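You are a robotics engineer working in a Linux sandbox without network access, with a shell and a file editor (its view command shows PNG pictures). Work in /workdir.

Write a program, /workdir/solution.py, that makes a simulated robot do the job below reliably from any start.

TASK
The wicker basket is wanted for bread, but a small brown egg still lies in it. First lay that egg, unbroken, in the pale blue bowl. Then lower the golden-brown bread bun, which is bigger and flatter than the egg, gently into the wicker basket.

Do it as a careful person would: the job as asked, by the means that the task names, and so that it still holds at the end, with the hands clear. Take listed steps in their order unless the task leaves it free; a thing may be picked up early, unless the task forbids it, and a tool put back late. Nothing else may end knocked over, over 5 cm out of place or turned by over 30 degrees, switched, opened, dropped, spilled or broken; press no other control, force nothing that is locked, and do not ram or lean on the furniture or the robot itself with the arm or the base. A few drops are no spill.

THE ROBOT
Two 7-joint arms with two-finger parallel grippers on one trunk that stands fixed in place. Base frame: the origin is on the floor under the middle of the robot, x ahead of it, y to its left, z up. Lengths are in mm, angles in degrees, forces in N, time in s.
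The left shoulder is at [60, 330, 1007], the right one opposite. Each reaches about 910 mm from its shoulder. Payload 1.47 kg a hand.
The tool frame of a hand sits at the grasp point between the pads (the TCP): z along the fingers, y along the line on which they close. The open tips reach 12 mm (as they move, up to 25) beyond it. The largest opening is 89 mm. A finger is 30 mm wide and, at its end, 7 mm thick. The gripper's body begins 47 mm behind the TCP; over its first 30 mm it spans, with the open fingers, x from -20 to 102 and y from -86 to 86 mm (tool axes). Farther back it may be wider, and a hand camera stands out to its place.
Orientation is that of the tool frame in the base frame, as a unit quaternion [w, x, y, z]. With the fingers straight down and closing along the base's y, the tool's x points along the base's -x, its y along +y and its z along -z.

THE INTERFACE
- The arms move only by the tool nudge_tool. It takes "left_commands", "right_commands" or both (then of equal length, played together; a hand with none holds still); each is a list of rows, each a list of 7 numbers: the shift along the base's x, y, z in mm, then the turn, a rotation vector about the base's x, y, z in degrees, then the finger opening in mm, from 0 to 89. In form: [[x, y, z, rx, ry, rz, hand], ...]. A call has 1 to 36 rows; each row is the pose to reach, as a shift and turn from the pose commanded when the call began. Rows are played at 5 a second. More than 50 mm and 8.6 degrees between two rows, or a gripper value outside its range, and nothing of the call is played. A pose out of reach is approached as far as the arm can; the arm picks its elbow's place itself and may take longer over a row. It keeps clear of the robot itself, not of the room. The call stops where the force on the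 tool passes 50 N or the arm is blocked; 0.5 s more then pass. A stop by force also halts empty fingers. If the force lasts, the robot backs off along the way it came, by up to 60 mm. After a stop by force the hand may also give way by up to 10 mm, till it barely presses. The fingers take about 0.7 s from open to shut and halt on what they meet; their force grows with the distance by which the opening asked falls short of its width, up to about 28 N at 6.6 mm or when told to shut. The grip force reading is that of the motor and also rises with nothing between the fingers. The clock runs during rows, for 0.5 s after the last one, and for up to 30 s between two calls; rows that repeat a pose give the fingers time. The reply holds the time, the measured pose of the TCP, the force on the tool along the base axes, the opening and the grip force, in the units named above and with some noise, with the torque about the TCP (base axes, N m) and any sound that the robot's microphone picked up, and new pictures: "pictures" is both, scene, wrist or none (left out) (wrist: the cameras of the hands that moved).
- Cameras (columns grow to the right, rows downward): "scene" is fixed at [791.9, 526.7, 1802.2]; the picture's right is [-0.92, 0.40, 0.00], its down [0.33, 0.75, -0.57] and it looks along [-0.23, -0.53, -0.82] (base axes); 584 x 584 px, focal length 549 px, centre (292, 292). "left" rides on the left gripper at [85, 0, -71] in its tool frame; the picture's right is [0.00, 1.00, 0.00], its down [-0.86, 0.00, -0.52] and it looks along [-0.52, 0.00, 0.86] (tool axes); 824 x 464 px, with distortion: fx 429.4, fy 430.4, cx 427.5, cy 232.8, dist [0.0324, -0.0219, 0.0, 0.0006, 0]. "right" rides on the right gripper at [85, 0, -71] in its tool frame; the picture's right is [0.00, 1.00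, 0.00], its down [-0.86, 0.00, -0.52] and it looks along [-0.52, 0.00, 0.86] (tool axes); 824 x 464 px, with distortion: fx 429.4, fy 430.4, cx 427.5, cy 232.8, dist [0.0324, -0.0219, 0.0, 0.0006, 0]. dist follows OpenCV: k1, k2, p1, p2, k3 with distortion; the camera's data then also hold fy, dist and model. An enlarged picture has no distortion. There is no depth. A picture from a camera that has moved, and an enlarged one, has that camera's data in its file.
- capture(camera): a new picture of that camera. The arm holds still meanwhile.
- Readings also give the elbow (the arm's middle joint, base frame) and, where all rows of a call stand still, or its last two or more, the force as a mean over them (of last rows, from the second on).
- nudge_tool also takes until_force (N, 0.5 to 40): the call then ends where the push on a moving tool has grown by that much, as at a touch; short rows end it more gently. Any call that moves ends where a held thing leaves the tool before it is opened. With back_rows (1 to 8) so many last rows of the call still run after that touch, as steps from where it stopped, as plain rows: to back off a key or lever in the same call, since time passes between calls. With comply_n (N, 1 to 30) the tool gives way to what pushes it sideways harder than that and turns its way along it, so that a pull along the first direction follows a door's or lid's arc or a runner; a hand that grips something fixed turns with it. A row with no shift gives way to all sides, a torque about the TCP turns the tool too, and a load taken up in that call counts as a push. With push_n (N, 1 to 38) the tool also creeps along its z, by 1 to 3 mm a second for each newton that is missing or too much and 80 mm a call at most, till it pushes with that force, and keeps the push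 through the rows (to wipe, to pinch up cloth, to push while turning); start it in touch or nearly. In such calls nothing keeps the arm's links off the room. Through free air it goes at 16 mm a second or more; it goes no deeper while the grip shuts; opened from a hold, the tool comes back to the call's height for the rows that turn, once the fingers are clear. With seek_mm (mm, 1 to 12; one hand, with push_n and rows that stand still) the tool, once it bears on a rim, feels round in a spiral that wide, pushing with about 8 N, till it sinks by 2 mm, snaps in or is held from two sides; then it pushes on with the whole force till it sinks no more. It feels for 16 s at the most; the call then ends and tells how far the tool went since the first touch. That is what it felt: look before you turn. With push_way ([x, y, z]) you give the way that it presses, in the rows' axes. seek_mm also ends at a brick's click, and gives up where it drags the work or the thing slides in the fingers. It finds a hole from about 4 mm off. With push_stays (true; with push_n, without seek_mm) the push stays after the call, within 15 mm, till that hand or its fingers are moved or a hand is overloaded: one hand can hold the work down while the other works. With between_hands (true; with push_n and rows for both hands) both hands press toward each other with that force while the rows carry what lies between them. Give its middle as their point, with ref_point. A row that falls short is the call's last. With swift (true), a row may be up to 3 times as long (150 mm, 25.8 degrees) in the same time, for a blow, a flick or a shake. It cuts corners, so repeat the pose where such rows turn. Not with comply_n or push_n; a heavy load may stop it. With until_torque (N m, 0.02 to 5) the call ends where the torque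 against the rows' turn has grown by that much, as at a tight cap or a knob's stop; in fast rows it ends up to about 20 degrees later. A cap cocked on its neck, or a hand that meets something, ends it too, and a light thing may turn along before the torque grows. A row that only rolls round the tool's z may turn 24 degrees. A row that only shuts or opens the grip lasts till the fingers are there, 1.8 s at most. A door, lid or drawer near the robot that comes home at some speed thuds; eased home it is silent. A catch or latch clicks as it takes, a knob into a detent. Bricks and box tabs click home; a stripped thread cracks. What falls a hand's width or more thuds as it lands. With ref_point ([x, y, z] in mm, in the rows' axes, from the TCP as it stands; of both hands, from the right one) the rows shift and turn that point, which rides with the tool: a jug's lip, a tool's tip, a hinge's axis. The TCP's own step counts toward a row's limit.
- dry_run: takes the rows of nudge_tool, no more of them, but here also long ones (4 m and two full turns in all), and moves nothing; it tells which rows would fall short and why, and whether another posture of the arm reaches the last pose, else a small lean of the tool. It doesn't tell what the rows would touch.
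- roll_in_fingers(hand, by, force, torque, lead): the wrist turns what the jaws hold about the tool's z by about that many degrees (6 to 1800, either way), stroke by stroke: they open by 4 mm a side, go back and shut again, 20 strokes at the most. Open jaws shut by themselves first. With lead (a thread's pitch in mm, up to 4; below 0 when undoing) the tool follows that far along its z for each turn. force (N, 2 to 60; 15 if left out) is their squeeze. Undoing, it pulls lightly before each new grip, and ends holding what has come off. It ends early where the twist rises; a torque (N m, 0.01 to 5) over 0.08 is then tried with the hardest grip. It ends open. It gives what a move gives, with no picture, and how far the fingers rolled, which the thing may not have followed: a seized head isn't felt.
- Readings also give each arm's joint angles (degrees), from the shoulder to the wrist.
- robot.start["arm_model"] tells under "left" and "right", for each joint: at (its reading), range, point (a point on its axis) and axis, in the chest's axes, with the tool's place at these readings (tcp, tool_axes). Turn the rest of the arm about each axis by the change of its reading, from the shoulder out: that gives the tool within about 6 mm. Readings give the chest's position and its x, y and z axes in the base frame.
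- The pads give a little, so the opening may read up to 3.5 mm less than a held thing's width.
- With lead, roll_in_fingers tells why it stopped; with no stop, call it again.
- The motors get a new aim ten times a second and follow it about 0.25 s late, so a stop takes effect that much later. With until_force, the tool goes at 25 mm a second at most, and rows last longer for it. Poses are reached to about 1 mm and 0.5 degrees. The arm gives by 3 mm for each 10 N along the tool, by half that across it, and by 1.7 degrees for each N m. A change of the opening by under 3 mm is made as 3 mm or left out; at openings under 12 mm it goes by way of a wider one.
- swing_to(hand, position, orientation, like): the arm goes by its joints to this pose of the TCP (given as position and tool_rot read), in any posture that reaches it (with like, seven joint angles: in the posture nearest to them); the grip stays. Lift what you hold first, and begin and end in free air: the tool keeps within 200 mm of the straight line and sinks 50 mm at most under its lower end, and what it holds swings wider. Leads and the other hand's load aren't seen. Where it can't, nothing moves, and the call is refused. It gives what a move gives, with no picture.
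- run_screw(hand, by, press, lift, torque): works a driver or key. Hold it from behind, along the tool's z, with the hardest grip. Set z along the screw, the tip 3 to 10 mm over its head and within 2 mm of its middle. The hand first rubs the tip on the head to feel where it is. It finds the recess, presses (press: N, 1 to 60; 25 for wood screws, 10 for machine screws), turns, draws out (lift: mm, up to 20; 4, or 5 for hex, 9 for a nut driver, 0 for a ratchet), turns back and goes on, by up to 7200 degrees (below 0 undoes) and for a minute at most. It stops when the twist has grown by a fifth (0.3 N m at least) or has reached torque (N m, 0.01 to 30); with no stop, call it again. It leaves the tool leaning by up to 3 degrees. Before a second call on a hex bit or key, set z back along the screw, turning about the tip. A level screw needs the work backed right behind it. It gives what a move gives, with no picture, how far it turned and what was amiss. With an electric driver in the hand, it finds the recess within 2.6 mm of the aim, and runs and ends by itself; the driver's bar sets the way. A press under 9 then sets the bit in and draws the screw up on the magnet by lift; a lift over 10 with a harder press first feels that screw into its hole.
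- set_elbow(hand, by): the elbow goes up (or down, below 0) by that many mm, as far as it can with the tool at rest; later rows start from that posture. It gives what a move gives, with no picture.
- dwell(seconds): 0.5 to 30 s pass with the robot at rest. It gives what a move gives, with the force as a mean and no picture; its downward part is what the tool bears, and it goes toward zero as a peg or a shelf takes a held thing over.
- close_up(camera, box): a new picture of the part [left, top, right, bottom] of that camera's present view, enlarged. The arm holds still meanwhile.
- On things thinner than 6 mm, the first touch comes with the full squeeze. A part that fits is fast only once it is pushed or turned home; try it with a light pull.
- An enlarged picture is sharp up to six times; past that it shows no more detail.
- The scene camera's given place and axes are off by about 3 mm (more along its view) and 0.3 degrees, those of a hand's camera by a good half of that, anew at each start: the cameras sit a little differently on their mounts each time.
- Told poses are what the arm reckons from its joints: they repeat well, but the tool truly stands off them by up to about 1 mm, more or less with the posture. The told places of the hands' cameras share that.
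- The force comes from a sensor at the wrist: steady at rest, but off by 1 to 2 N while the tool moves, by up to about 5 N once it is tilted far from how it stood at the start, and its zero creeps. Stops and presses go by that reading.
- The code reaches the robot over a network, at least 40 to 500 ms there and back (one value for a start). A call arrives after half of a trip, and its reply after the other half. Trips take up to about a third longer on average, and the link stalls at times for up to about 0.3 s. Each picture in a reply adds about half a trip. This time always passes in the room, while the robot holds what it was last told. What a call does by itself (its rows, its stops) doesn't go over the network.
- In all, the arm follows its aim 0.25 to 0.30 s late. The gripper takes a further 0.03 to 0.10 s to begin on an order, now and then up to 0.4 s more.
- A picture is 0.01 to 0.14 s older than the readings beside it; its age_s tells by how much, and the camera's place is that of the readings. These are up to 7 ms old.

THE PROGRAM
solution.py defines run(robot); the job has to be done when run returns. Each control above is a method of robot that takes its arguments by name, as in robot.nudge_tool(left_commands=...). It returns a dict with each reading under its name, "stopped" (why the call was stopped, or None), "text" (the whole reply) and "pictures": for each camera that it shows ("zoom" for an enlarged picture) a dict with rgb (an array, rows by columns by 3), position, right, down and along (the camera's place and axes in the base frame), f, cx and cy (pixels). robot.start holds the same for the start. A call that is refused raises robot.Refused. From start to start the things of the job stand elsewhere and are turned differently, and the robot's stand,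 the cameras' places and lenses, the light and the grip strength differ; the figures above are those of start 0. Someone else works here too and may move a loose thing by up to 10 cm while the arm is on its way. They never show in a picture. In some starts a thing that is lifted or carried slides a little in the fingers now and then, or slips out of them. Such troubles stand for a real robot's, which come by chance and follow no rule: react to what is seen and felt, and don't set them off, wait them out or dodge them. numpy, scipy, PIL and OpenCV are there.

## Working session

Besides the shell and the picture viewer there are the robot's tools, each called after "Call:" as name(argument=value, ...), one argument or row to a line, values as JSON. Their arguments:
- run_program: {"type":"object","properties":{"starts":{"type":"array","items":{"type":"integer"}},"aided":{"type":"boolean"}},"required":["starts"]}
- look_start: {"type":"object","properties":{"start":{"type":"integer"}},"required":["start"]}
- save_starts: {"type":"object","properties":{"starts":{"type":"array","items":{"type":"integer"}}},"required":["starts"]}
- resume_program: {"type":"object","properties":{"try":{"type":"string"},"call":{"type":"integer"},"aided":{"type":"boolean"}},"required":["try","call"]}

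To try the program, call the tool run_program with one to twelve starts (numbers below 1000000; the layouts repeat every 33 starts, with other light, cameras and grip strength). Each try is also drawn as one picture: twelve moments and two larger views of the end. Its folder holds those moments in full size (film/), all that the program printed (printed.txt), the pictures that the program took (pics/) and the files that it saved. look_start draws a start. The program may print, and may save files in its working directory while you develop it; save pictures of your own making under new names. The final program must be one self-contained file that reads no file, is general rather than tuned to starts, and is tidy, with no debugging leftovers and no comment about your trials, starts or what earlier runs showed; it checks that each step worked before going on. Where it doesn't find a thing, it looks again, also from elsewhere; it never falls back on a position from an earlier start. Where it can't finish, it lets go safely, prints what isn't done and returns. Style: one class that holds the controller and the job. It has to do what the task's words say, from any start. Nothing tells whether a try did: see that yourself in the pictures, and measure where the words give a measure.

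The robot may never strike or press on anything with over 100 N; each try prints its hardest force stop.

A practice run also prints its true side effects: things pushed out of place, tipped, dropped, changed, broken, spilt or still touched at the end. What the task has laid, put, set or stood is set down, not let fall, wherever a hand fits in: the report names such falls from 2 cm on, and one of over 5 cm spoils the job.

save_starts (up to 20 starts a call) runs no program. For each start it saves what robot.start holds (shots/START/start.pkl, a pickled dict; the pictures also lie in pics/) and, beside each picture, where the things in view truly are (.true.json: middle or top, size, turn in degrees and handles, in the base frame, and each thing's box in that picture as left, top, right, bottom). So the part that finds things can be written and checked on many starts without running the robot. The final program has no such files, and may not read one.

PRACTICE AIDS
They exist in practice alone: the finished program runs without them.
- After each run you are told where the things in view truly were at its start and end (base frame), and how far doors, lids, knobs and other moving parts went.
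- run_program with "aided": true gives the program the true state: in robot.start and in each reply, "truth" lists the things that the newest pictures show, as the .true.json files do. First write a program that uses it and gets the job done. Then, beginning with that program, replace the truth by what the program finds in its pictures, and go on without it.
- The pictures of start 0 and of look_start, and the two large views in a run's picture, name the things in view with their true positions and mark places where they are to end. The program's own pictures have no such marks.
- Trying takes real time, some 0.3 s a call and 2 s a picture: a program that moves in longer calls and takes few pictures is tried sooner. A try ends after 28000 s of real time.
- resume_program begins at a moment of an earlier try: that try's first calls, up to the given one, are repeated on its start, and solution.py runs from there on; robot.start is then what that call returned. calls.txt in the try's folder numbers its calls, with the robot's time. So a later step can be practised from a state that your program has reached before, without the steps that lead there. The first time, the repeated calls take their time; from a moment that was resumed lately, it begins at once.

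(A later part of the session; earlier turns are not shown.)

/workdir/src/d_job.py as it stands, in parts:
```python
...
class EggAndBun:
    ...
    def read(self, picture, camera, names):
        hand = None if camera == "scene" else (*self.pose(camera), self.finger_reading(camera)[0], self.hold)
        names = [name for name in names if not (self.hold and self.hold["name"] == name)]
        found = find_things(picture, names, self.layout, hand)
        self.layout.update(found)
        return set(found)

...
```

```bash
cd /workdir; ls; ls src dev runs; cat src/a_head.py src/b_geom.py
```

```text
dev
pics
runs
shots
solution.py
src
start0
dev:
a.png
b.png
base.py
grip.png
kin.py
lib.py
m2.py
mont.py
plan0.py
scenes0.png
scenes1.png
scenes2.png
sheet.py
t1.py
t2.py
t3.py
tab.py

runs:
003_start0
004_start0
005_start0
006_start0
007_start0
008_start0
009_start0
010_start7

src:
a_head.py
b_geom.py
d_job.py
dev_aided.py
dev_truth.py
"""Lay the egg from the wicker basket in the blue bowl, then lower the bun into the basket.

Lengths are in mm and angles in degrees. A pose is a pair (position, rotation matrix) in the base
frame; a layout maps the name of each thing to a dict with its middle ("at") and its outline.
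"""
import cv2
import numpy as np
from scipy import ndimage
from scipy.spatial.transform import Rotation, Slerp

HANDS = ("left", "right")
THINGS = ("basket", "bowl", "bun", "egg")
UP = np.array([0.0, 0.0, 1.0])

# The worktop and the things on it. Vessels are given as a section (radius, height over the top).
WORKTOP = 910.0
SECTION = {
    "basket": [(0, 0), (88, 0), (105, 25), (120, 52), (122, 101), (104, 101), (104, 75), (102, 55),
               (91, 35), (82, 20), (76, 4), (0, 4)],
    "bowl": [(0, 0), (36, 0), (52, 17), (62, 49), (56, 49), (45, 22), (38, 10), (0, 10)],
}
FLOOR = {"basket": 4.0, "bowl": 10.0}
RIM_RADIUS = {"basket": 113.0, "bowl": 59.0}
RIM_HEIGHT = {"basket": 101.0, "bowl": 49.0}
HALF_SIZE = {"egg": (28.5, 21.5, 21.5), "bun": (41.0, 39.5, 19.0)}

# How the hand treats the two loose things: opening on the way in, squeeze, opening to let go.
OPEN_TO_TAKE = {"egg": 58.0, "bun": 89.0}
SQUEEZE = {"egg": 3.5, "bun": 9.0}
OPEN_TO_LEAVE = {"egg": 52.0, "bun": 88.0}
PAD_OVERLAP = 10.0          # how far the finger tips go past the middle of a thing
TRAVEL_HEIGHT = WORKTOP + 160.0
ENOUGH_ROOM = 9.0           # wanted gap between the hand and its surroundings
LEAST_ROOM = 2.0
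EASY_REACH = 762.0          # from the shoulder; up to here the leaning hand clears the basket's rim

# The arm and the hand's camera.
WRIST_BACK, WRIST_ASIDE, ARM_LENGTH = 247.0, 76.0, 642.0
CAMERA_AT = np.array([85.0, 0.0, -71.0])
CAMERA_ALONG = np.array([-0.518, 0.0, 0.855])


# ---------------------------------------------------------------------------------------------
# Geometry of the hand and the things
# ---------------------------------------------------------------------------------------------

def unit(v):
    return v / np.maximum(np.linalg.norm(v, axis=-1, keepdims=True), 1e-9)


def heading(angle):
    return np.array([np.cos(np.radians(angle)), np.sin(np.radians(angle)), 0.0])


def bearing(v):
    return float(np.degrees(np.arctan2(v[1], v[0])))


def apart(a, b):
    """Distance between two places, seen from above."""
    return float(np.hypot(a[0] - b[0], a[1] - b[1]))


def at_height(point, z):
    return np.array([point[0], point[1], z], float)


def leaning(toward, lean, roll=0.0):
    """Tool axes with the fingers leaning from straight down toward a bearing, camera on top."""
    angles = np.stack(np.broadcast_arrays(toward, -np.asarray(lean, float), roll), -1)
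    return Rotation.from_euler("ZYZ", angles, degrees=True).as_matrix() @ np.diag([1.0, -1.0, -1.0])


def tip_reach(opening):
    """How far the finger tips lie beyond the TCP."""
    return np.sqrt(55.0 ** 2 - (opening / 2 - 9.0) ** 2) - 30.0


def box_edges(low, high):
    axes = [np.linspace(a, b, int(np.ceil((b - a) / 10)) + 1) for a, b in zip(low, high)]
    grid = np.stack(np.meshgrid(*axes), -1).reshape(-1, 3)
    return grid[(np.isclose(grid, low) | np.isclose(grid, high)).sum(1) >= 2]


def finger_parts(opening):
    """Points on the plate, the rib and the knuckle of the finger on the tool's +y side."""
    tip, side = tip_reach(opening), opening / 2
    swing = np.arcsin((side - 9.0) / 55.0) + np.radians(26.5)
    knuckle = (35 + 56 * np.sin(swing), -91 + 56 * np.cos(swing))
    link = np.vstack([np.linspace((side + 14, tip - 42), knuckle, 5), np.linspace(knuckle, (45, -90), 5)])
    return [box_edges((-16, side, tip - 40), (16, side + 7, tip)),
            box_edges((-9, side + 7, tip - 45), (9, side + 13, tip - 9)),
            np.vstack([np.c_[np.full(len(link), x), link] for x in (-7.0, 7.0)])]


def finger_points(opening):
    one = np.vstack(finger_parts(opening))
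    return np.vstack([one, one * (1, -1, 1)])


def body_points():
    """Points on the gripper's body, the forearm's end, the side box and the camera (tool axes)."""
    turn = np.linspace(0, 2 * np.pi, 20, endpoint=False)
    rings = []
    for z in [*range(-48, -150, -12), *range(-160, -280, -25)]:
        taper = min((-z - 48) / 100, 1.0)
        c, s = (np.sign(v) * np.abs(v) ** (0.4 + 0.5 * taper) for v in (np.cos(turn), np.sin(turn)))
        x = c * np.where(c > 0, 28 + 12 * taper, 21 + 19 * taper)
        rings.append(np.c_[x, s * (50 - 3 * taper), np.full(len(turn), z)])
    return np.vstack([*rings, box_edges((-56, -16, -120), (-32, 16, -84)),
                      box_edges((73, -13, -100), (108, 13, -68))])


def distance_table(section):
    """Signed distance to a vessel's wall, by height and radius."""
    solid = cv2.fillPoly(np.zeros((400, 400), np.uint8), [np.array(section, np.int32)], 1)
    return ndimage.distance_transform_edt(1 - solid) - ndimage.distance_transform_edt(solid)


BODY = body_points()
DISTANCE = {name: distance_table(section) for name, section in SECTION.items()}


def gap_to_things(points, layout, but):
    """Distance from each point to the worktop or the nearest thing other than `but`."""
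    height = points[..., 2] - WORKTOP
    gap = height
    for name, thing in layout.items():
        if name == but:
            continue
        radius = np.hypot(points[..., 0] - thing["at"][0], points[..., 1] - thing["at"][1])
        if name in DISTANCE:
            cell = (np.clip(v + 0.5, 0, 399).astype(int) for v in (height, radius))
            gap = np.minimum(gap, DISTANCE[name][tuple(cell)])
        else:
            wide, _, high = HALF_SIZE[name]
            aside = np.maximum(radius - wide + high, 0)
            gap = np.minimum(gap, np.hypot(aside, points[..., 2] - thing["at"][2]) - high)
    return gap


def wrist_place(shoulder, position, rotation):
    """Where the wrist lies when it is turned as near to the shoulder as the tool's pose allows."""
    along = rotation[..., 2]
    behind = position - WRIST_BACK * along
    back = shoulder - behind
    return behind + WRIST_ASIDE * unit(back - along * (back * along).sum(-1, keepdims=True))


def overreach(shoulder, position, rotation):
    return np.linalg.norm(wrist_place(shoulder, position, rotation) - shoulder, axis=-1) - ARM_LENGTH


def lean_into_reach(shoulder, position, rotation):
    """The rotations, leaned away from the shoulder by just as much as the positions need."""
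    hinge = unit(np.cross(position - shoulder, UP))
    for _ in range(12):
        short = np.clip(overreach(shoulder, position, rotation), 0, 20)
        if short.max() < 0.2:
            break
        rotation = Rotation.from_rotvec(hinge * short[..., None] / 4.5, degrees=True).as_matrix() @ rotation
    return rotation


def way_up(rotation):
    """The steepest way up that runs along the pads, scaled to a rise of one."""
    closing = rotation[..., 1]
    way = UP - closing * closing[..., 2:]
    return way / way[..., 2:]


def vessel_around(layout, point):
    """Name of the vessel that a place lies in, or None."""
    for name in SECTION:
        if name in layout and apart(layout[name]["at"], point) < RIM_RADIUS[name] - 12:
            return name
    return None


def resting_height(name, vessel):
    return WORKTOP + FLOOR.get(vessel, 0.0) + HALF_SIZE[name][2]


def width_across(thing, direction):
    """Width of an egg or a bun along horizontal directions."""
    axis = heading(thing["turn"])
    along = (unit(direction * (1, 1, 0)) * axis).sum(-1) ** 2
    return 2 * np.sqrt(thing["half"][0] ** 2 * along + thing["half"][1] ** 2 * (1 - along))


def grip_offset(rotation, width):
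    """Where a thing's middle lies in the tool's axes when the pads take it, clear of its support."""
    x = -10.0 * rotation[..., 2, 0]
    return np.stack([x, 0 * x, 0 * x + tip_reach(width) - PAD_OVERLAP], -1)


def plan_pose(shoulder, layout, name, middle, hold=None):
    """The best way for the hand to take a thing at `middle`, or to set it down there.

    `hold` describes the grip on a thing that is to be set down. The result holds the pose, the room
    that the hand has on its way in and a cost; it is None where nothing is within reach.
    """
    grid = np.array([(side, lean, roll) for lean in range(0, 58, 3) for roll in range(-120, 121, 10)
                     for side in (range(-60, 61, 15) if lean else [0])], float)
    side, lean, roll = grid.T
    rotation = leaning(bearing(middle - shoulder) + side, lean, roll - side)
    closing = rotation[:, :, 1]
    slant = np.degrees(np.arcsin(np.abs(closing[:, 2])))
    cost = 0.08 * lean + 0.12 * slant + 0.012 * np.abs(roll)
    if hold is None:
        opening, width = OPEN_TO_TAKE[name], 2 * HALF_SIZE[name][1]
        offset = grip_offset(rotation, width - SQUEEZE[name] * (name == "bun"))
        excess = width_across(layout[name], closing) - 2 * min(layout[name]["half"])
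        cost += excess * (1.5 if name == "egg" else 0.2)
        usable = (excess < 3.0) | (name == "bun")
    else:
        opening, width, offset = OPEN_TO_LEAVE[name], hold["width"], hold["offset"]
        tipped = np.degrees(np.arccos(np.clip(rotation[:, 2, :] @ hold["up"], -1, 1)))
        cost += 0.08 * tipped
        usable = tipped < 40
    position = middle - (rotation @ offset[..., None])[..., 0]
    usable &= (slant < (13 if name == "egg" else 6)) & (overreach(shoulder, position, rotation) < 0)
    if not usable.any():
        return None
    pick = np.flatnonzero(usable)[np.argsort(cost[usable])[:350]]
    position, rotation, cost = position[pick], rotation[pick], cost[pick]

    points = np.vstack([BODY, finger_points(opening), finger_points(width)])
    tips = points[:, 2] > -14
    room = np.full(len(pick), np.inf)
    for rise in (0, 12, 26, 42, 60, 80):
        there = position + rise * way_up(rotation)
        turned = lean_into_reach(shoulder, there, rotation)
        gap = gap_to_things(there[:, None] + points @ turned.transpose(0, 2, 1), layout, name)
        gap[:, tips] += 8.0 if rise < 20 else 4.0
        wrist = wrist_place(shoulder, there, turned)[:, None]
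        forearm = wrist + np.linspace(0, 0.25, 4)[:, None] * (shoulder + 250 * UP - wrist)
        room = np.minimum(room, np.minimum(gap.min(1), gap_to_things(forearm, layout, name).min(1) - 65))
    cost = cost - np.minimum(room, 13.0) - 0.15 * np.minimum(room, 25.0)
    best = np.argmin(cost)
    return {"position": position[best], "rotation": rotation[best], "room": room[best], "cost": cost[best]}


def with_basket_moved(layout, shift):
    """The layout after the basket, with what lies in it, has slid by `shift`."""
    return {name: {**thing, "at": thing["at"] + shift}
            if name == "basket" or vessel_around(layout, thing["at"]) == "basket" else thing
            for name, thing in layout.items()}


def room_to_slide(layout, shift):
    """The least gap between the sliding basket's rim and the things beside it."""
    path = layout["basket"]["at"] + np.linspace(0.1, 1, 10)[:, None] * shift
    radius = {"bowl": 62.0, "bun": HALF_SIZE["bun"][0], "egg": HALF_SIZE["egg"][0]}
    gaps = [min(apart(p, thing["at"]) for p in path) - 122.0 - radius[name] for name, thing in layout.items()
            if name != "basket" and vessel_around(layout, thing["at"]) != "basket"]
    return min(gaps, default=np.inf)


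def shift_into_reach(shoulder, layout, point):
    """The shortest free slide of the basket that brings a point in it within easy reach, or None."""
    options = []
    for turn in range(-50, 51, 10):
        way = heading(bearing(shoulder - point) + turn)
        length = next((d for d in range(25, 200, 5) if apart(point + d * way, shoulder) <= EASY_REACH), None)
        if length is not None and (room := room_to_slide(layout, length * way)) > 8:
            options.append((length - 1.5 * min(room, 45), turn, length * way))
    return min(options)[2] if options else None


def plan_rim_grip(shoulder, middle, shift):
    """The most upright pose that grips the basket's rim and stays in reach while it slides."""
    near = bearing(shoulder - middle)
    for lean in range(24, 57, 2):
        for angle in (60, -60, 50, -50, 70, -70, 40, -40):
            position = at_height(middle + RIM_RADIUS["basket"] * heading(near + angle), WORKTOP + 95)
            rotation = leaning(near + angle + np.sign(angle) * 90, lean)
            if max(overreach(shoulder, p, rotation) for p in (position, position + shift)) < -5:
                return position, rotation
    return None


def view_pose(shoulder, target, distance):
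    """A pose from which the hand's camera looks at a place from as nearly above as the arm allows."""
    for lean in range(31, 70, 2):
        rotation = leaning(bearing(target - shoulder), lean)
        position = target - rotation @ (distance * CAMERA_ALONG + CAMERA_AT)
        position[2] = max(position[2], TRAVEL_HEIGHT)
        if overreach(shoulder, position, rotation) < -3:
            break
    return position, rotation


def has_changed(before, after, place, name):
    """Whether the things near a place now lie differently enough to call for a new plan."""
    for other, thing in after.items():
        if other in before and min(apart(thing["at"], place), apart(before[other]["at"], place)) < 260:
            if apart(thing["at"], before[other]["at"]) > (5 if other == name or other in SECTION else 15):
                return True
    return name == "egg" and abs((after[name]["turn"] - before[name]["turn"] + 90) % 180 - 90) > 12
```

```bash
cd /workdir; cat src/d_job.py; cat src/dev_truth.py src/dev_aided.py; cat dev/tab.py dev/sheet.py dev/t3.py
```

```text
# ---------------------------------------------------------------------------------------------
# The controller and the job
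# ---------------------------------------------------------------------------------------------

class EggAndBun:
    """Moves the arms, keeps track of the four things and does the job step by step."""

    def __init__(self, robot):
        self.robot = robot
        self.state = robot.start
        self.models = robot.start["arm_model"]
        chest = np.array(robot.start["chest position"])
        self.shoulder = {hand: chest + self.models[hand]["point"][0] for hand in HANDS}
        self.aim = {hand: self.pose(hand) for hand in HANDS}
        self.opening = {hand: 89.0 for hand in HANDS}
        self.place = {hand: "start" for hand in HANDS}
        self.layout = {}
        self.hold = None
        self.basket_moved = np.zeros(3)

    # ----- moving -----

    def pose(self, hand):
        w, x, y, z = self.state[f"{hand}_tool_rot"]
        return np.array(self.state[f"{hand}_position"]), Rotation.from_quat([x, y, z, w]).as_matrix()

    def follow(self, hand, positions, rotations, **options):
        """Play poses as rows. True if the hand got to the last one without a stop."""
        for first in range(0, len(positions), 35):
            origin, axes = self.aim[hand]
            shifts = positions[first:first + 35] - origin
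            turns = Rotation.from_matrix(rotations[first:first + 35] @ axes.T).as_rotvec(degrees=True)
            rows = np.c_[shifts, turns, np.full(len(shifts), self.opening[hand])].tolist()
            self.state = self.robot.nudge_tool(**{f"{hand}_commands": rows + rows[-1:]}, **options)
            self.aim[hand] = (origin + shifts[-1], rotations[first + len(rows) - 1])
            position, rotation = self.pose(hand)
            askew = np.degrees(Rotation.from_matrix(rotation @ self.aim[hand][1].T).magnitude())
            if self.state["stopped"] or np.linalg.norm(position - self.aim[hand][0]) > 5 or askew > 3:
                self.aim[hand] = (position, rotation)
                return False
        return True

    def move(self, hand, position, rotation=None, step=28.0, ease=True, **options):
        """Go straight to a pose, at most `step` mm a row, leaning the hand where the reach needs it."""
        origin, axes = self.aim[hand]
        ends = Rotation.from_matrix([axes, axes if rotation is None else rotation])
        angle = np.degrees((ends[1] * ends[0].inv()).magnitude())
        count = max(np.linalg.norm(position - origin) / step, angle / 6.0, 1.0)
        part = np.linspace(0, 1, int(np.ceil(count * (np.pi / 2 if ease else 1))) + 1)[1:]
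        if ease:
            part = (1 - np.cos(np.pi * part)) / 2
        positions = origin + part[:, None] * (position - origin)
        rotations = lean_into_reach(self.shoulder[hand], positions, Slerp([0, 1], ends)(part).as_matrix())
        return self.follow(hand, positions, rotations, **options)

    def set_fingers(self, hand, opening):
        self.opening[hand] = float(np.clip(opening, 0, 89))
        position, rotation = self.aim[hand]
        for _ in range(2):
            if self.follow(hand, np.array([position] * 2), np.array([rotation] * 2)):
                break

    def finger_reading(self, hand):
        return self.state[f"{hand}_grip_width"], self.state[f"{hand}_finger_force"]

    def swing(self, hand, position, rotation):
        """Go through free air by the joints, into the posture with the elbow on top."""
        sense = np.sign(self.models[hand]["axis"][0][2])
        reach = apart(position, self.shoulder[hand])
        like = [sense * bearing(position - self.shoulder[hand]), np.interp(reach, (280, 750), (-38, 30)), 0,
                np.interp(reach, (280, 750), (110, 60)), 0, 75, 0]
        x, y, z, w = Rotation.from_matrix(rotation).as_quat()
        try:
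            self.state = self.robot.swing_to(hand=hand, position=position.tolist(), like=[float(v) for v in like],
                                             orientation=[float(v) for v in (w, x, y, z)])
        except self.robot.Refused:
            return self.move(hand, position, rotation)
        self.aim[hand] = self.pose(hand)
        return not self.state["stopped"]

    def rise(self, hand, height=TRAVEL_HEIGHT):
        """Draw the hand up along its pads to the height at which it clears everything."""
        for _ in range(3):
            position, rotation = self.aim[hand]
            if position[2] > height - 3:
                return
            self.move(hand, position + (height - position[2]) * way_up(rotation), step=16)

    def park(self, hand):
        """Take the hand back beside the trunk, out of the other's way and the scene camera's view."""
        if self.place[hand] == "parked":
            return
        self.rise(hand, TRAVEL_HEIGHT + 70)
        outward = 10 * np.sign(self.shoulder[hand][1])
        self.swing(hand, at_height(self.shoulder[hand] + 285 * heading(outward), WORKTOP + 310), leaning(outward, 10))
        self.place[hand] = "parked"

    def travel(self, hand, position, rotation):
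        """Go to a pose over the worktop, above everything that stands on it."""
        self.park(HANDS[hand == "left"])
        if self.place[hand] != "out":
            self.place[hand] = "out"
            entry = view_pose(self.shoulder[hand], at_height(position, WORKTOP + 100), 310)
            if not self.swing(hand, *entry):
                return False
        self.rise(hand)
        if np.linalg.norm(position - self.aim[hand][0]) < 1 and np.allclose(rotation, self.aim[hand][1], atol=0.01):
            return True
        return self.move(hand, position, rotation, step=24 if self.hold else 40)

    def hover(self, hand, position, rotation):
        """Go to the top of the way down to a pose."""
        return self.travel(hand, position + (TRAVEL_HEIGHT - position[2]) * way_up(rotation), rotation)

    # ----- looking -----

    def look(self, camera, names=THINGS):
        """Take a picture and update the layout from it. Returns the names of the things it showed."""
        picture = self.robot.capture(camera=camera)["pictures"][camera]
        return self.read(picture, camera, names)

    def read(self, picture, camera, names):
        hand = None if camera == "scene" else (*self.pose(camera), self.finger_reading(camera)[0], self.hold)
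        names = [name for name in names if not (self.hold and self.hold["name"] == name)]
        found = find_things(picture, names, self.layout, hand)
        self.layout.update(found)
        return set(found)

    def nearer_hand(self, point):
        return min(HANDS, key=lambda hand: apart(point, self.shoulder[hand]))

    def inspect(self, hand, name):
        """Look at a thing from above with a hand's camera, following it if it has been moved."""
        for _ in range(3):
            place = self.layout[name]["at"]
            around = vessel_around(self.layout, place)
            if around == "basket":
                target, distance = at_height(self.layout["basket"]["at"], WORKTOP + 100), 310
            else:
                target, distance = place, 330
            self.travel(hand, *view_pose(self.shoulder[hand], target, distance))
            if name not in self.look(hand):
                return False
            if apart(self.layout[name]["at"], place) < 45:
                break
        return True

    def survey(self, wanted):
        """Find things with the scene camera, and search with the hands for those it doesn't show."""
        for hand in HANDS:
            if self.place[hand] == "out":
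                self.park(hand)
        missing = set(wanted) - self.look("scene")
        for name in [name for name in THINGS if name in missing and name in self.layout]:
            if self.inspect(self.nearer_hand(self.layout[name]["at"]), name):
                missing.discard(name)
        if "egg" in missing:
            for vessel in [name for name in SECTION if name in self.layout]:
                hand = self.nearer_hand(self.layout[vessel]["at"])
                if missing and self.inspect(hand, vessel):
                    missing -= self.look(hand)
        for hand, turn, reach in [(hand, turn, reach) for hand in HANDS for turn in (0, 28) for reach in (560, 780)]:
            if missing:
                way = heading(-turn * np.sign(self.shoulder[hand][1]))
                target = at_height(self.shoulder[hand] + reach * way, WORKTOP)
                self.travel(hand, *view_pose(self.shoulder[hand], target, 450))
                missing -= self.look(hand)
        if missing:
            raise RuntimeError("can't find the " + " or the ".join(sorted(missing)))

    def lies_in(self, name, vessel):
        return vessel_around(self.layout, self.layout[name]["at"]) == vessel

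    def holding(self, hand):
        """Whether the thing is still between the fingers."""
        if self.hold["name"] == "egg":
            width, force = self.finger_reading(hand)
            return force > 4 and width > self.opening[hand] + 0.3
        picture = self.robot.capture(camera=hand)["pictures"][hand]
        return bun_in_fingers(picture, *self.pose(hand), self.hold)

    # ----- the basket -----

    def slide_basket(self, hand, shift):
        """Grip the basket's rim and slide it over the worktop by `shift`."""
        for _ in range(4):
            before = self.layout["basket"]["at"]
            grip = plan_rim_grip(self.shoulder[hand], before, shift)
            if grip is None or room_to_slide(self.layout, shift) < 0:
                return
            self.opening[hand] = 46.0
            if not self.hover(hand, *grip) or "basket" not in self.look(hand):
                return
            if apart(self.layout["basket"]["at"], before) < 8:
                break
        else:
            return
        position, rotation = grip[0] + self.layout["basket"]["at"] - before, grip[1]
        if self.move(hand, position, rotation, step=8, until_force=5):
            for opening in (22, 13):
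                self.set_fingers(hand, opening)
            if self.finger_reading(hand)[1] > 5:
                start = self.pose(hand)[0]
                self.move(hand, self.aim[hand][0] + shift, step=6, until_force=14)
                slid = (self.pose(hand)[0] - start) * (1, 1, 0)
                self.layout = with_basket_moved(self.layout, slid)
                self.basket_moved += slid
            self.set_fingers(hand, 46)
        self.rise(hand)

    def return_basket(self):
        """Slide the basket back to where it stood before it was drawn nearer."""
        for _ in range(4):
            if np.linalg.norm(self.basket_moved) < 15:
                return
            hand = self.nearer_hand(self.layout["basket"]["at"] - self.basket_moved)
            if not self.inspect(hand, "basket"):
                self.survey(["basket"])
                continue
            share = next((k for k in (1, 0.8, 0.6, 0.4) if room_to_slide(self.layout, -k * self.basket_moved) > 0), 0)
            if share:
                self.slide_basket(hand, -share * self.basket_moved)

    # ----- taking and setting down -----

    def plan_set_down(self, hand, layout, name, vessel, hold):
        """Plan for the middle of a vessel, or a little nearer where that gives the hand more room."""
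        middle = at_height(layout[vessel]["at"], resting_height(name, vessel))
        return plan_pose(self.shoulder[hand], layout, name, middle, hold)

    def choose_hand(self, name, vessel):
        """The hand for a transfer, and the slide of the basket that it needs first (or None)."""
        options = []
        for hand in HANDS:
            shoulder = self.shoulder[hand]
            shifts = [None]
            point = self.layout[name if self.lies_in(name, "basket") else vessel]["at"]
            if vessel_around(self.layout, point) == "basket" and apart(point, shoulder) > EASY_REACH + 5:
                shift = shift_into_reach(shoulder, self.layout, point)
                if shift is not None and plan_rim_grip(shoulder, self.layout["basket"]["at"], shift):
                    shifts.append(shift)
            for shift in shifts:
                layout = self.layout if shift is None else with_basket_moved(self.layout, shift)
                take = plan_pose(shoulder, layout, name, layout[name]["at"])
                leave = take and self.plan_set_down(hand, layout, name, vessel, self.grip_of(name, take))
                if leave and (room := min(take["room"], leave["room"])) >= LEAST_ROOM:
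                    cost = take["cost"] + leave["cost"] + 3 * max(ENOUGH_ROOM - room, 0)
                    cost += 0 if shift is None else 4 + 0.02 * np.linalg.norm(shift)
                    options.append((cost, hand, shift))
        if not options:
            return None, None
        return min(options, key=lambda option: option[0])[1:]

    def grip_of(self, name, plan):
        """How the hand will hold a thing that it takes by a plan."""
        thing, rotation = self.layout[name], plan["rotation"]
        width = 2 * HALF_SIZE[name][1] if name == "egg" else width_across(thing, rotation[:, 1]) - SQUEEZE[name]
        return {"name": name, "width": float(width), "offset": grip_offset(rotation, width), "up": rotation[2]}

    def approach(self, hand, name, watched, make_plan, stages):
        """Come down toward a planned pose in stages, starting afresh when the target has moved.

        `watched` is the thing that is aimed at, and `stages` are the heights over the pose at which
        it is looked at again. Returns the plan, with the hand at the last stage, or None.
        """
        for _ in range(5):
            plan = make_plan()
            if plan is None or plan["room"] < LEAST_ROOM:
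                return None
            rotation, planned_for = plan["rotation"], dict(self.layout)
            if not self.hover(hand, plan["position"], rotation):
                return None
            for height in (*stages, None):
                if self.hold and not self.holding(hand):
                    return None
                if watched not in self.look(hand):
                    self.rise(hand)
                    if self.hold and not self.holding(hand) or not self.refind(hand, watched):
                        return None
                    break
                if has_changed(planned_for, self.layout, plan["position"], name):
                    self.rise(hand)
                    break
                position = plan["position"] + (self.layout[watched]["at"] - planned_for[watched]["at"]) * (1, 1, 0)
                if height is None:
                    return {**plan, "position": position}
                if not self.move(hand, position + height * way_up(rotation), rotation, step=10, until_force=5):
                    return None
        return None

    def refind(self, hand, name):
        """Look again for a thing that is not where it was: from the fixed camera, then from above."""
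        return name in self.look("scene", [name]) or self.inspect(hand, name)

    def take(self, hand, name):
        """Take the egg or the bun and lift it. True if it is then in the hand."""
        self.opening[hand] = OPEN_TO_TAKE[name]
        plan = self.approach(hand, name, name, lambda: plan_pose(self.shoulder[hand], self.layout, name,
                                                                 self.layout[name]["at"]), stages=[45])
        if plan is None or not self.move(hand, plan["position"], plan["rotation"], step=6, until_force=4):
            self.rise(hand)
            return False
        hold = self.grip_of(name, plan)
        if name == "egg":
            for opening in hold["width"] + np.array([6.0, 0.0, -SQUEEZE[name], -2 * SQUEEZE[name]]):
                self.set_fingers(hand, opening)
                if self.finger_reading(hand)[1] > 10:
                    break
        else:
            self.set_fingers(hand, hold["width"] + SQUEEZE[name])
            self.set_fingers(hand, hold["width"])
        self.hold = hold
        position, rotation = self.aim[hand]
        if self.holding(hand) and self.move(hand, position + 15 * way_up(rotation), step=4) and self.holding(hand):
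            self.rise(hand)
            if self.holding(hand):
                return True
        self.let_go(hand)
        return False

    def lower_to_rest(self, hand, position, rotation):
        """Lower what the hand holds slowly onto its support; `position` is where it should get there."""
        way = way_up(rotation)
        if not self.move(hand, position + 16 * way, rotation, step=6, until_force=4) and not self.holding(hand):
            return
        beyond = 7.0 if self.hold["name"] == "egg" else 1.0
        for _ in range(2):
            if self.move(hand, position - beyond * way, rotation, step=0.8, ease=False, until_force=2):
                return
            if self.aim[hand][0][2] < position[2] + 3:
                return

    def let_go(self, hand):
        self.set_fingers(hand, OPEN_TO_LEAVE[self.hold["name"]])
        self.hold = None
        self.rise(hand)

    def set_down(self, hand, vessel):
        """Carry the held thing to a vessel and set it down in it. True if it was let go there."""
        name = self.hold["name"]
        for _ in range(3):
            plan = self.approach(hand, name, vessel, lambda: self.plan_set_down(hand, self.layout, name, vessel, self.hold),
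                                 stages=[45] if vessel == "bowl" else [])
            if plan is not None:
                self.lower_to_rest(hand, plan["position"], plan["rotation"])
            if not self.holding(hand):
                self.let_go(hand)
                return False
            if plan is not None and self.aim[hand][0][2] < plan["position"][2] + 18:
                self.layout[name] = {**self.layout[name], "at": at_height(self.layout[vessel]["at"],
                                                                          resting_height(name, vessel))}
                self.let_go(hand)
                return True
            self.rise(hand)
        self.put_back(hand)
        return False

    def put_back(self, hand):
        """Set the held thing down where it was taken from."""
        name = self.hold["name"]
        self.look("scene")
        place = self.layout[name]["at"]
        if name == "egg" or self.hold["from"] == "basket":
            place = self.layout["basket"]["at"]
        middle = at_height(place, resting_height(name, vessel_around(self.layout, place)))
        plan = plan_pose(self.shoulder[hand], self.layout, name, middle, self.hold)
        if plan is not None and self.hover(hand, plan["position"], plan["rotation"]):
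            self.lower_to_rest(hand, plan["position"], plan["rotation"])
        self.let_go(hand)

    # ----- the job -----

    def transfer(self, name, vessel):
        """Bring a thing into a vessel and see it lie there, trying again after any mishap."""
        lost = False
        for _ in range(10):
            if lost:
                self.survey([name, vessel])
            lost = True
            hand, shift = self.choose_hand(name, vessel)
            if hand is None:
                continue
            if not self.inspect(hand, vessel) or not self.inspect(hand, name):
                continue
            again, shift = self.choose_hand(name, vessel)
            if again != hand:
                lost = False
            elif shift is not None:
                self.slide_basket(hand, shift)
                lost = False
            elif self.take(hand, name) and self.set_down(hand, vessel):
                if self.inspect(hand, name) and self.lies_in(name, vessel):
                    print(f"The {name} lies in the {vessel}.")
                    return
        raise RuntimeError(f"can't get the {name} into the {vessel}")

    def run(self):
        steps = [("egg", "bowl"), ("bun", "basket")]
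        self.survey(THINGS)
        for name, vessel in steps:
            self.transfer(name, vessel)
        self.return_basket()
        for hand in HANDS:
            self.park(hand)
        print(self.look("scene"), [self.lies_in(*step) for step in steps])


def run(robot):
    EggAndBun(robot).run()

import pickle, time
NAMES={'wicker basket':'basket','blue bowl':'bowl','egg':'egg','bun':'bun'}
def true_layout(T):
    out={}
    for t in T:
        n=NAMES.get(t['name'])
        if n is None: continue
        d={'at':np.array(t['centre'],float)}
        if n=='egg': d.update(turn=t['yaw']+90,half=HALF_SIZE[n][:2])
        if n=='bun': d.update(turn=0.,half=(40,40)); d['at'][2]+=1
        d['raw']=t; out[n]=d
    return out
class Spy:
    def __init__(s,r): s.r=r; s.start=r.start; s.Refused=r.Refused; s.truth=true_layout(r.start.get('truth',[])); s.pics=[]; s.job=None; s.seen=set()
    def __getattr__(s,k):
        f=getattr(s.r,k)
        def g(**kw):
            import inspect
            who='>'.join(x.function for x in inspect.stack()[1:8][::-1] if x.function not in('run','<module>','_run_code','follow','_run_module_as_main','<lambda>'))
            try: rep=f(**kw)
            except s.Refused as e:
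                print('REFUSED',who,e); raise
            if k=='capture':
                new=true_layout(rep.get('truth',[])); s.seen=set(new)
                for n,t in new.items():
                    if n in s.truth and apart(t['at'],s.truth[n]['at'])>3 and not (s.job.hold and s.job.hold['name']==n): print('   * moved',n,s.truth[n]['at'],'->',t['at'])
                s.truth.update(new); c=kw['camera']; j=s.job
                p=dict(rep['pictures'][c]); 
                s.pics.append(dict(who=who,camera=c,picture=p,truth=new,all=dict(s.truth),layout=dict(j.layout),hand=None if c=='scene' else (*j.pose(c),j.finger_reading(c)[0],j.hold),t=j.state['clock']))
                if j.hold and j.hold['name'] in new and c!='scene':
                    P,R=j.pose(c); print('   in hand',np.round(R.T@(new[j.hold['name']]['at']-P),1),'planned',j.hold['offset'].round(1))
            else:
                h=kw.get('hand') or ('left' if 'left_commands' in kw else 'right')
                extra=[l for l in rep['text'].split('\n') if not l.startswith(('left_','right_','chest','clock','left joints allow','right joints allow'))]
                print(f"{rep['clock']:.1f} {who} {h[0]} {rep[h+'_position']} F{rep[h+'_wrist_force']} w{rep[h+'_grip_width']} f{rep[h+'_finger_force']}", np.round(rep[h+'_joint angles']).astype(int).tolist() if k=='swing_to' else '', ' | '.join(extra)[:260])
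            return rep
        return g
def dump(spy):
    for p in spy.pics: p['picture']['rgb']=cv2.imencode('.png',p['picture']['rgb'])[1]
    pickle.dump(spy.pics,open('log.pkl','wb'))

def run(robot):
    global find_things, bun_in_fingers
    spy=Spy(robot)
    find_things=lambda picture,names,layout,hand: {n:spy.truth[n] for n in names if n in spy.seen}
    bun_in_fingers=lambda picture,P,R,hold: 'bun' in spy.seen and np.linalg.norm(R.T@(spy.truth['bun']['at']-P)-hold['offset'])<25
    spy.job=EggAndBun(spy)
    try: spy.job.run()
    finally: dump(spy)
import pickle, json, numpy as np, cv2,sys
def load(i):
    s=pickle.load(open(f'/workdir/shots/{i}/start.pkl','rb'))
    t={}
    for c in ['left','right','scene']:
        for th in json.load(open(f'/workdir/shots/{i}/pics/000_{c}.true.json'))['things']:
            t.setdefault(th['name'],{}).update({k:v for k,v in th.items() if k!='box'})
            t[th['name']]['box_'+c]=th.get('box')
    return s,t
if __name__=='__main__':
    for i in range(40):
        s,t=load(i)
        print(i,'L',s['left_position'],'R',s['right_position'],'cam',s['pictures']['scene']['position'],s['pictures']['scene']['f'], s['chest position'])
        for n,th in t.items():
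            print('    ',n,{k:v for k,v in th.items() if k not in('name',) and not k.startswith('box')})
import sys,pickle,cv2,numpy as np
from PIL import Image
def sheet(ims,cols,scale=1,out='/workdir/dev/a.png'):
    ims=[cv2.resize(i,None,fx=scale,fy=scale,interpolation=cv2.INTER_AREA) for i in ims]
    h=max(i.shape[0] for i in ims); w=max(i.shape[1] for i in ims)
    rows=(len(ims)+cols-1)//cols; S=np.zeros((rows*h,cols*w,3),'u1')
    for k,i in enumerate(ims): S[k//cols*h:k//cols*h+i.shape[0],k%cols*w:k%cols*w+i.shape[1]]=i
    Image.fromarray(S).save(out)
if __name__=='__main__':
    L=pickle.load(open(sys.argv[1]+'/log.pkl','rb')); ims=[]
    for t,r in L:
        for c,p in r['pictures'].items():
            if len(sys.argv)>4 and c not in sys.argv[4]: continue
            i=p['rgb'].copy(); cv2.putText(i,f"{t} {r.get(c+'_grip_width','')}",(5,30),0,1,(255,255,0),2); ims.append(i)
    sheet(ims,int(sys.argv[2]),float(sys.argv[3]))
import sys,time; sys.path.insert(0,'/workdir/dev')
from tab import *
exec(''.join(open('/workdir/src/'+f).read() for f in ['a_head.py','b_geom.py','d_job.py','dev_truth.py']))
class R: Refused=Exception
for i in range(33):
    s,t=load(i); r=R(); r.start=s; j=EggAndBun(r); j.layout=true_layout([{**v,'name':k} for k,v in t.items()])
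    t0=time.time(); out=[]
    for n,v in (('egg','bowl'),('bun','basket')):
        h,sh=j.choose_hand(n,v)
        if h is None: out.append('NONE'); continue
        if sh is not None: j.layout=with_basket_moved(j.layout,sh)
        tk=plan_pose(j.shoulder[h],j.layout,n,j.layout[n]['at']); lv=j.plan_set_down(h,j.layout,n,v,j.grip_of(n,tk))
        tl=lambda p: round(np.degrees(np.arccos(-p['rotation'][2,2])))
        out.append(f"{n} {h:5s} {'' if sh is None else sh[:2].round()} room {tk['room']:.0f},{lv['room']:.0f} lean {tl(tk)},{tl(lv)}")
        j.layout[n]={**j.layout[n],'at':at_height(j.layout[v]['at'],resting_height(n,v))}
    print(i,out,round(time.time()-t0,1))
```

```bash
cd /workdir; nproc; sed -i "s/np.arccos(-p\['rotation'\]\[2,2\])/np.arccos(np.clip(-p['rotation'][2,2],-1,1))/" dev/t3.py; python dev/t3.py
```

```text
2
0 ['egg right  room 12,15 lean 12,0', 'bun left   room 18,15 lean 9,9'] 1.0
1 ['egg right  room 12,15 lean 12,0', 'bun left   room 20,15 lean 0,9'] 1.1
2 ['egg right  room 13,15 lean 12,0', 'bun left   room 16,12 lean 15,21'] 0.9
3 ['egg right  room 11,15 lean 12,0', 'bun right  room 16,15 lean 18,9'] 1.2
4 ['egg right  room 10,14 lean 18,0', 'bun left   room 20,15 lean 0,9'] 1.1
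5 ['egg right  room 13,15 lean 12,0', 'bun left   room 18,15 lean 6,9'] 0.9
6 ['egg right  room 10,14 lean 18,0', 'bun left   room 16,12 lean 18,21'] 0.8
7 ['egg right [-76. -79.] room 9,15 lean 18,3', 'bun right  room 17,14 lean 9,15'] 1.3
8 ['egg right  room 14,15 lean 9,0', 'bun left   room 20,15 lean 0,9'] 1.1
9 ['egg right  room 13,15 lean 12,0', 'bun left   room 20,15 lean 0,9'] 1.1
10 ['egg right  room 13,15 lean 12,6', 'bun left   room 15,14 lean 36,18'] 0.8
11 ['egg right  room 13,15 lean 12,0', 'bun left   room 20,15 lean 0,9'] 1.1
12 ['egg right  room 13,12 lean 12,30', 'bun left   room 19,12 lean 3,21'] 0.8
13 ['egg right  room 13,15 lean 12,0', 'bun left   room 18,12 lean 9,21'] 1.1
14 ['egg right  room 12,15 lean 12,0', 'bun left  [-37.  41.] room 15,14 lean 27,18'] 0.9
15 ['egg right  room 12,15 lean 12,0', 'bun right  room 15,15 lean 33,15'] 1.1
16 ['egg right  room 13,15 lean 12,6', 'bun left   room 20,14 lean 0,12'] 1.1
17 ['egg right [-84.  10.] room 10,15 lean 18,3', 'bun left   room 20,13 lean 0,18'] 1.4
18 ['egg left   room 10,14 lean 15,21', 'bun left   room 20,15 lean 0,9'] 1.2
19 ['egg right [-34.  -6.] room 9,16 lean 18,9', 'bun left  [-57.  48.] room 17,14 lean 12,15'] 1.1
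20 ['egg right [-25.   4.] room 9,14 lean 18,0', 'bun left  [-50.  41.] room 16,15 lean 45,18'] 0.9
21 ['egg right  room 12,15 lean 12,0', 'bun right  room 20,15 lean 0,9'] 1.3
22 ['egg right  room 13,15 lean 12,0', 'bun left   room 16,15 lean 18,12'] 0.9
23 ['egg right  room 13,15 lean 12,0', 'bun right  room 18,15 lean 6,9'] 1.2
24 ['egg right  room 13,14 lean 12,9', 'bun left   room 20,15 lean 0,9'] 1.0
25 ['egg right [-35.  -5.] room 10,14 lean 18,0', 'bun left   room 20,14 lean 0,12'] 1.0
26 ['egg right  room 13,15 lean 12,0', 'bun left   room 18,15 lean 6,9'] 1.0
27 ['egg right  room 13,15 lean 12,15', 'bun left   room 15,13 lean 24,21'] 0.9
28 ['egg right [-91. -27.] room 10,15 lean 18,18', 'bun left   room 15,14 lean 27,18'] 0.8
29 ['egg right  room 10,15 lean 15,0', 'bun left   room 20,13 lean 0,18'] 1.0
30 ['egg right  room 10,14 lean 18,0', 'bun left   room 15,14 lean 27,18'] 0.8
31 ['egg right  room 13,15 lean 6,0', 'bun left   room 20,15 lean 0,9'] 1.1
32 ['egg right  room 12,15 lean 12,0', 'bun right  room 17,15 lean 57,18'] 0.9
```

```bash
cd /workdir; python - <<'E'
p='src/d_job.py'; s=open(p).read()
s=s.replace('''        if name == "egg" or self.hold["from"] == "basket":
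            place = self.layout["basket"]["at"]
''','''        if name == "egg":
            place = self.layout["basket"]["at"]
''')
open(p,'w').write(s)
E
cat > mk_aided.sh <<'E'
cd /workdir; cat src/{a_head.py,b_geom.py,d_job.py,dev_truth.py,dev_aided.py} > solution.py; python -c "import ast;ast.parse(open('solution.py').read())"
E
bash mk_aided.sh
```

```text
(no output)
```

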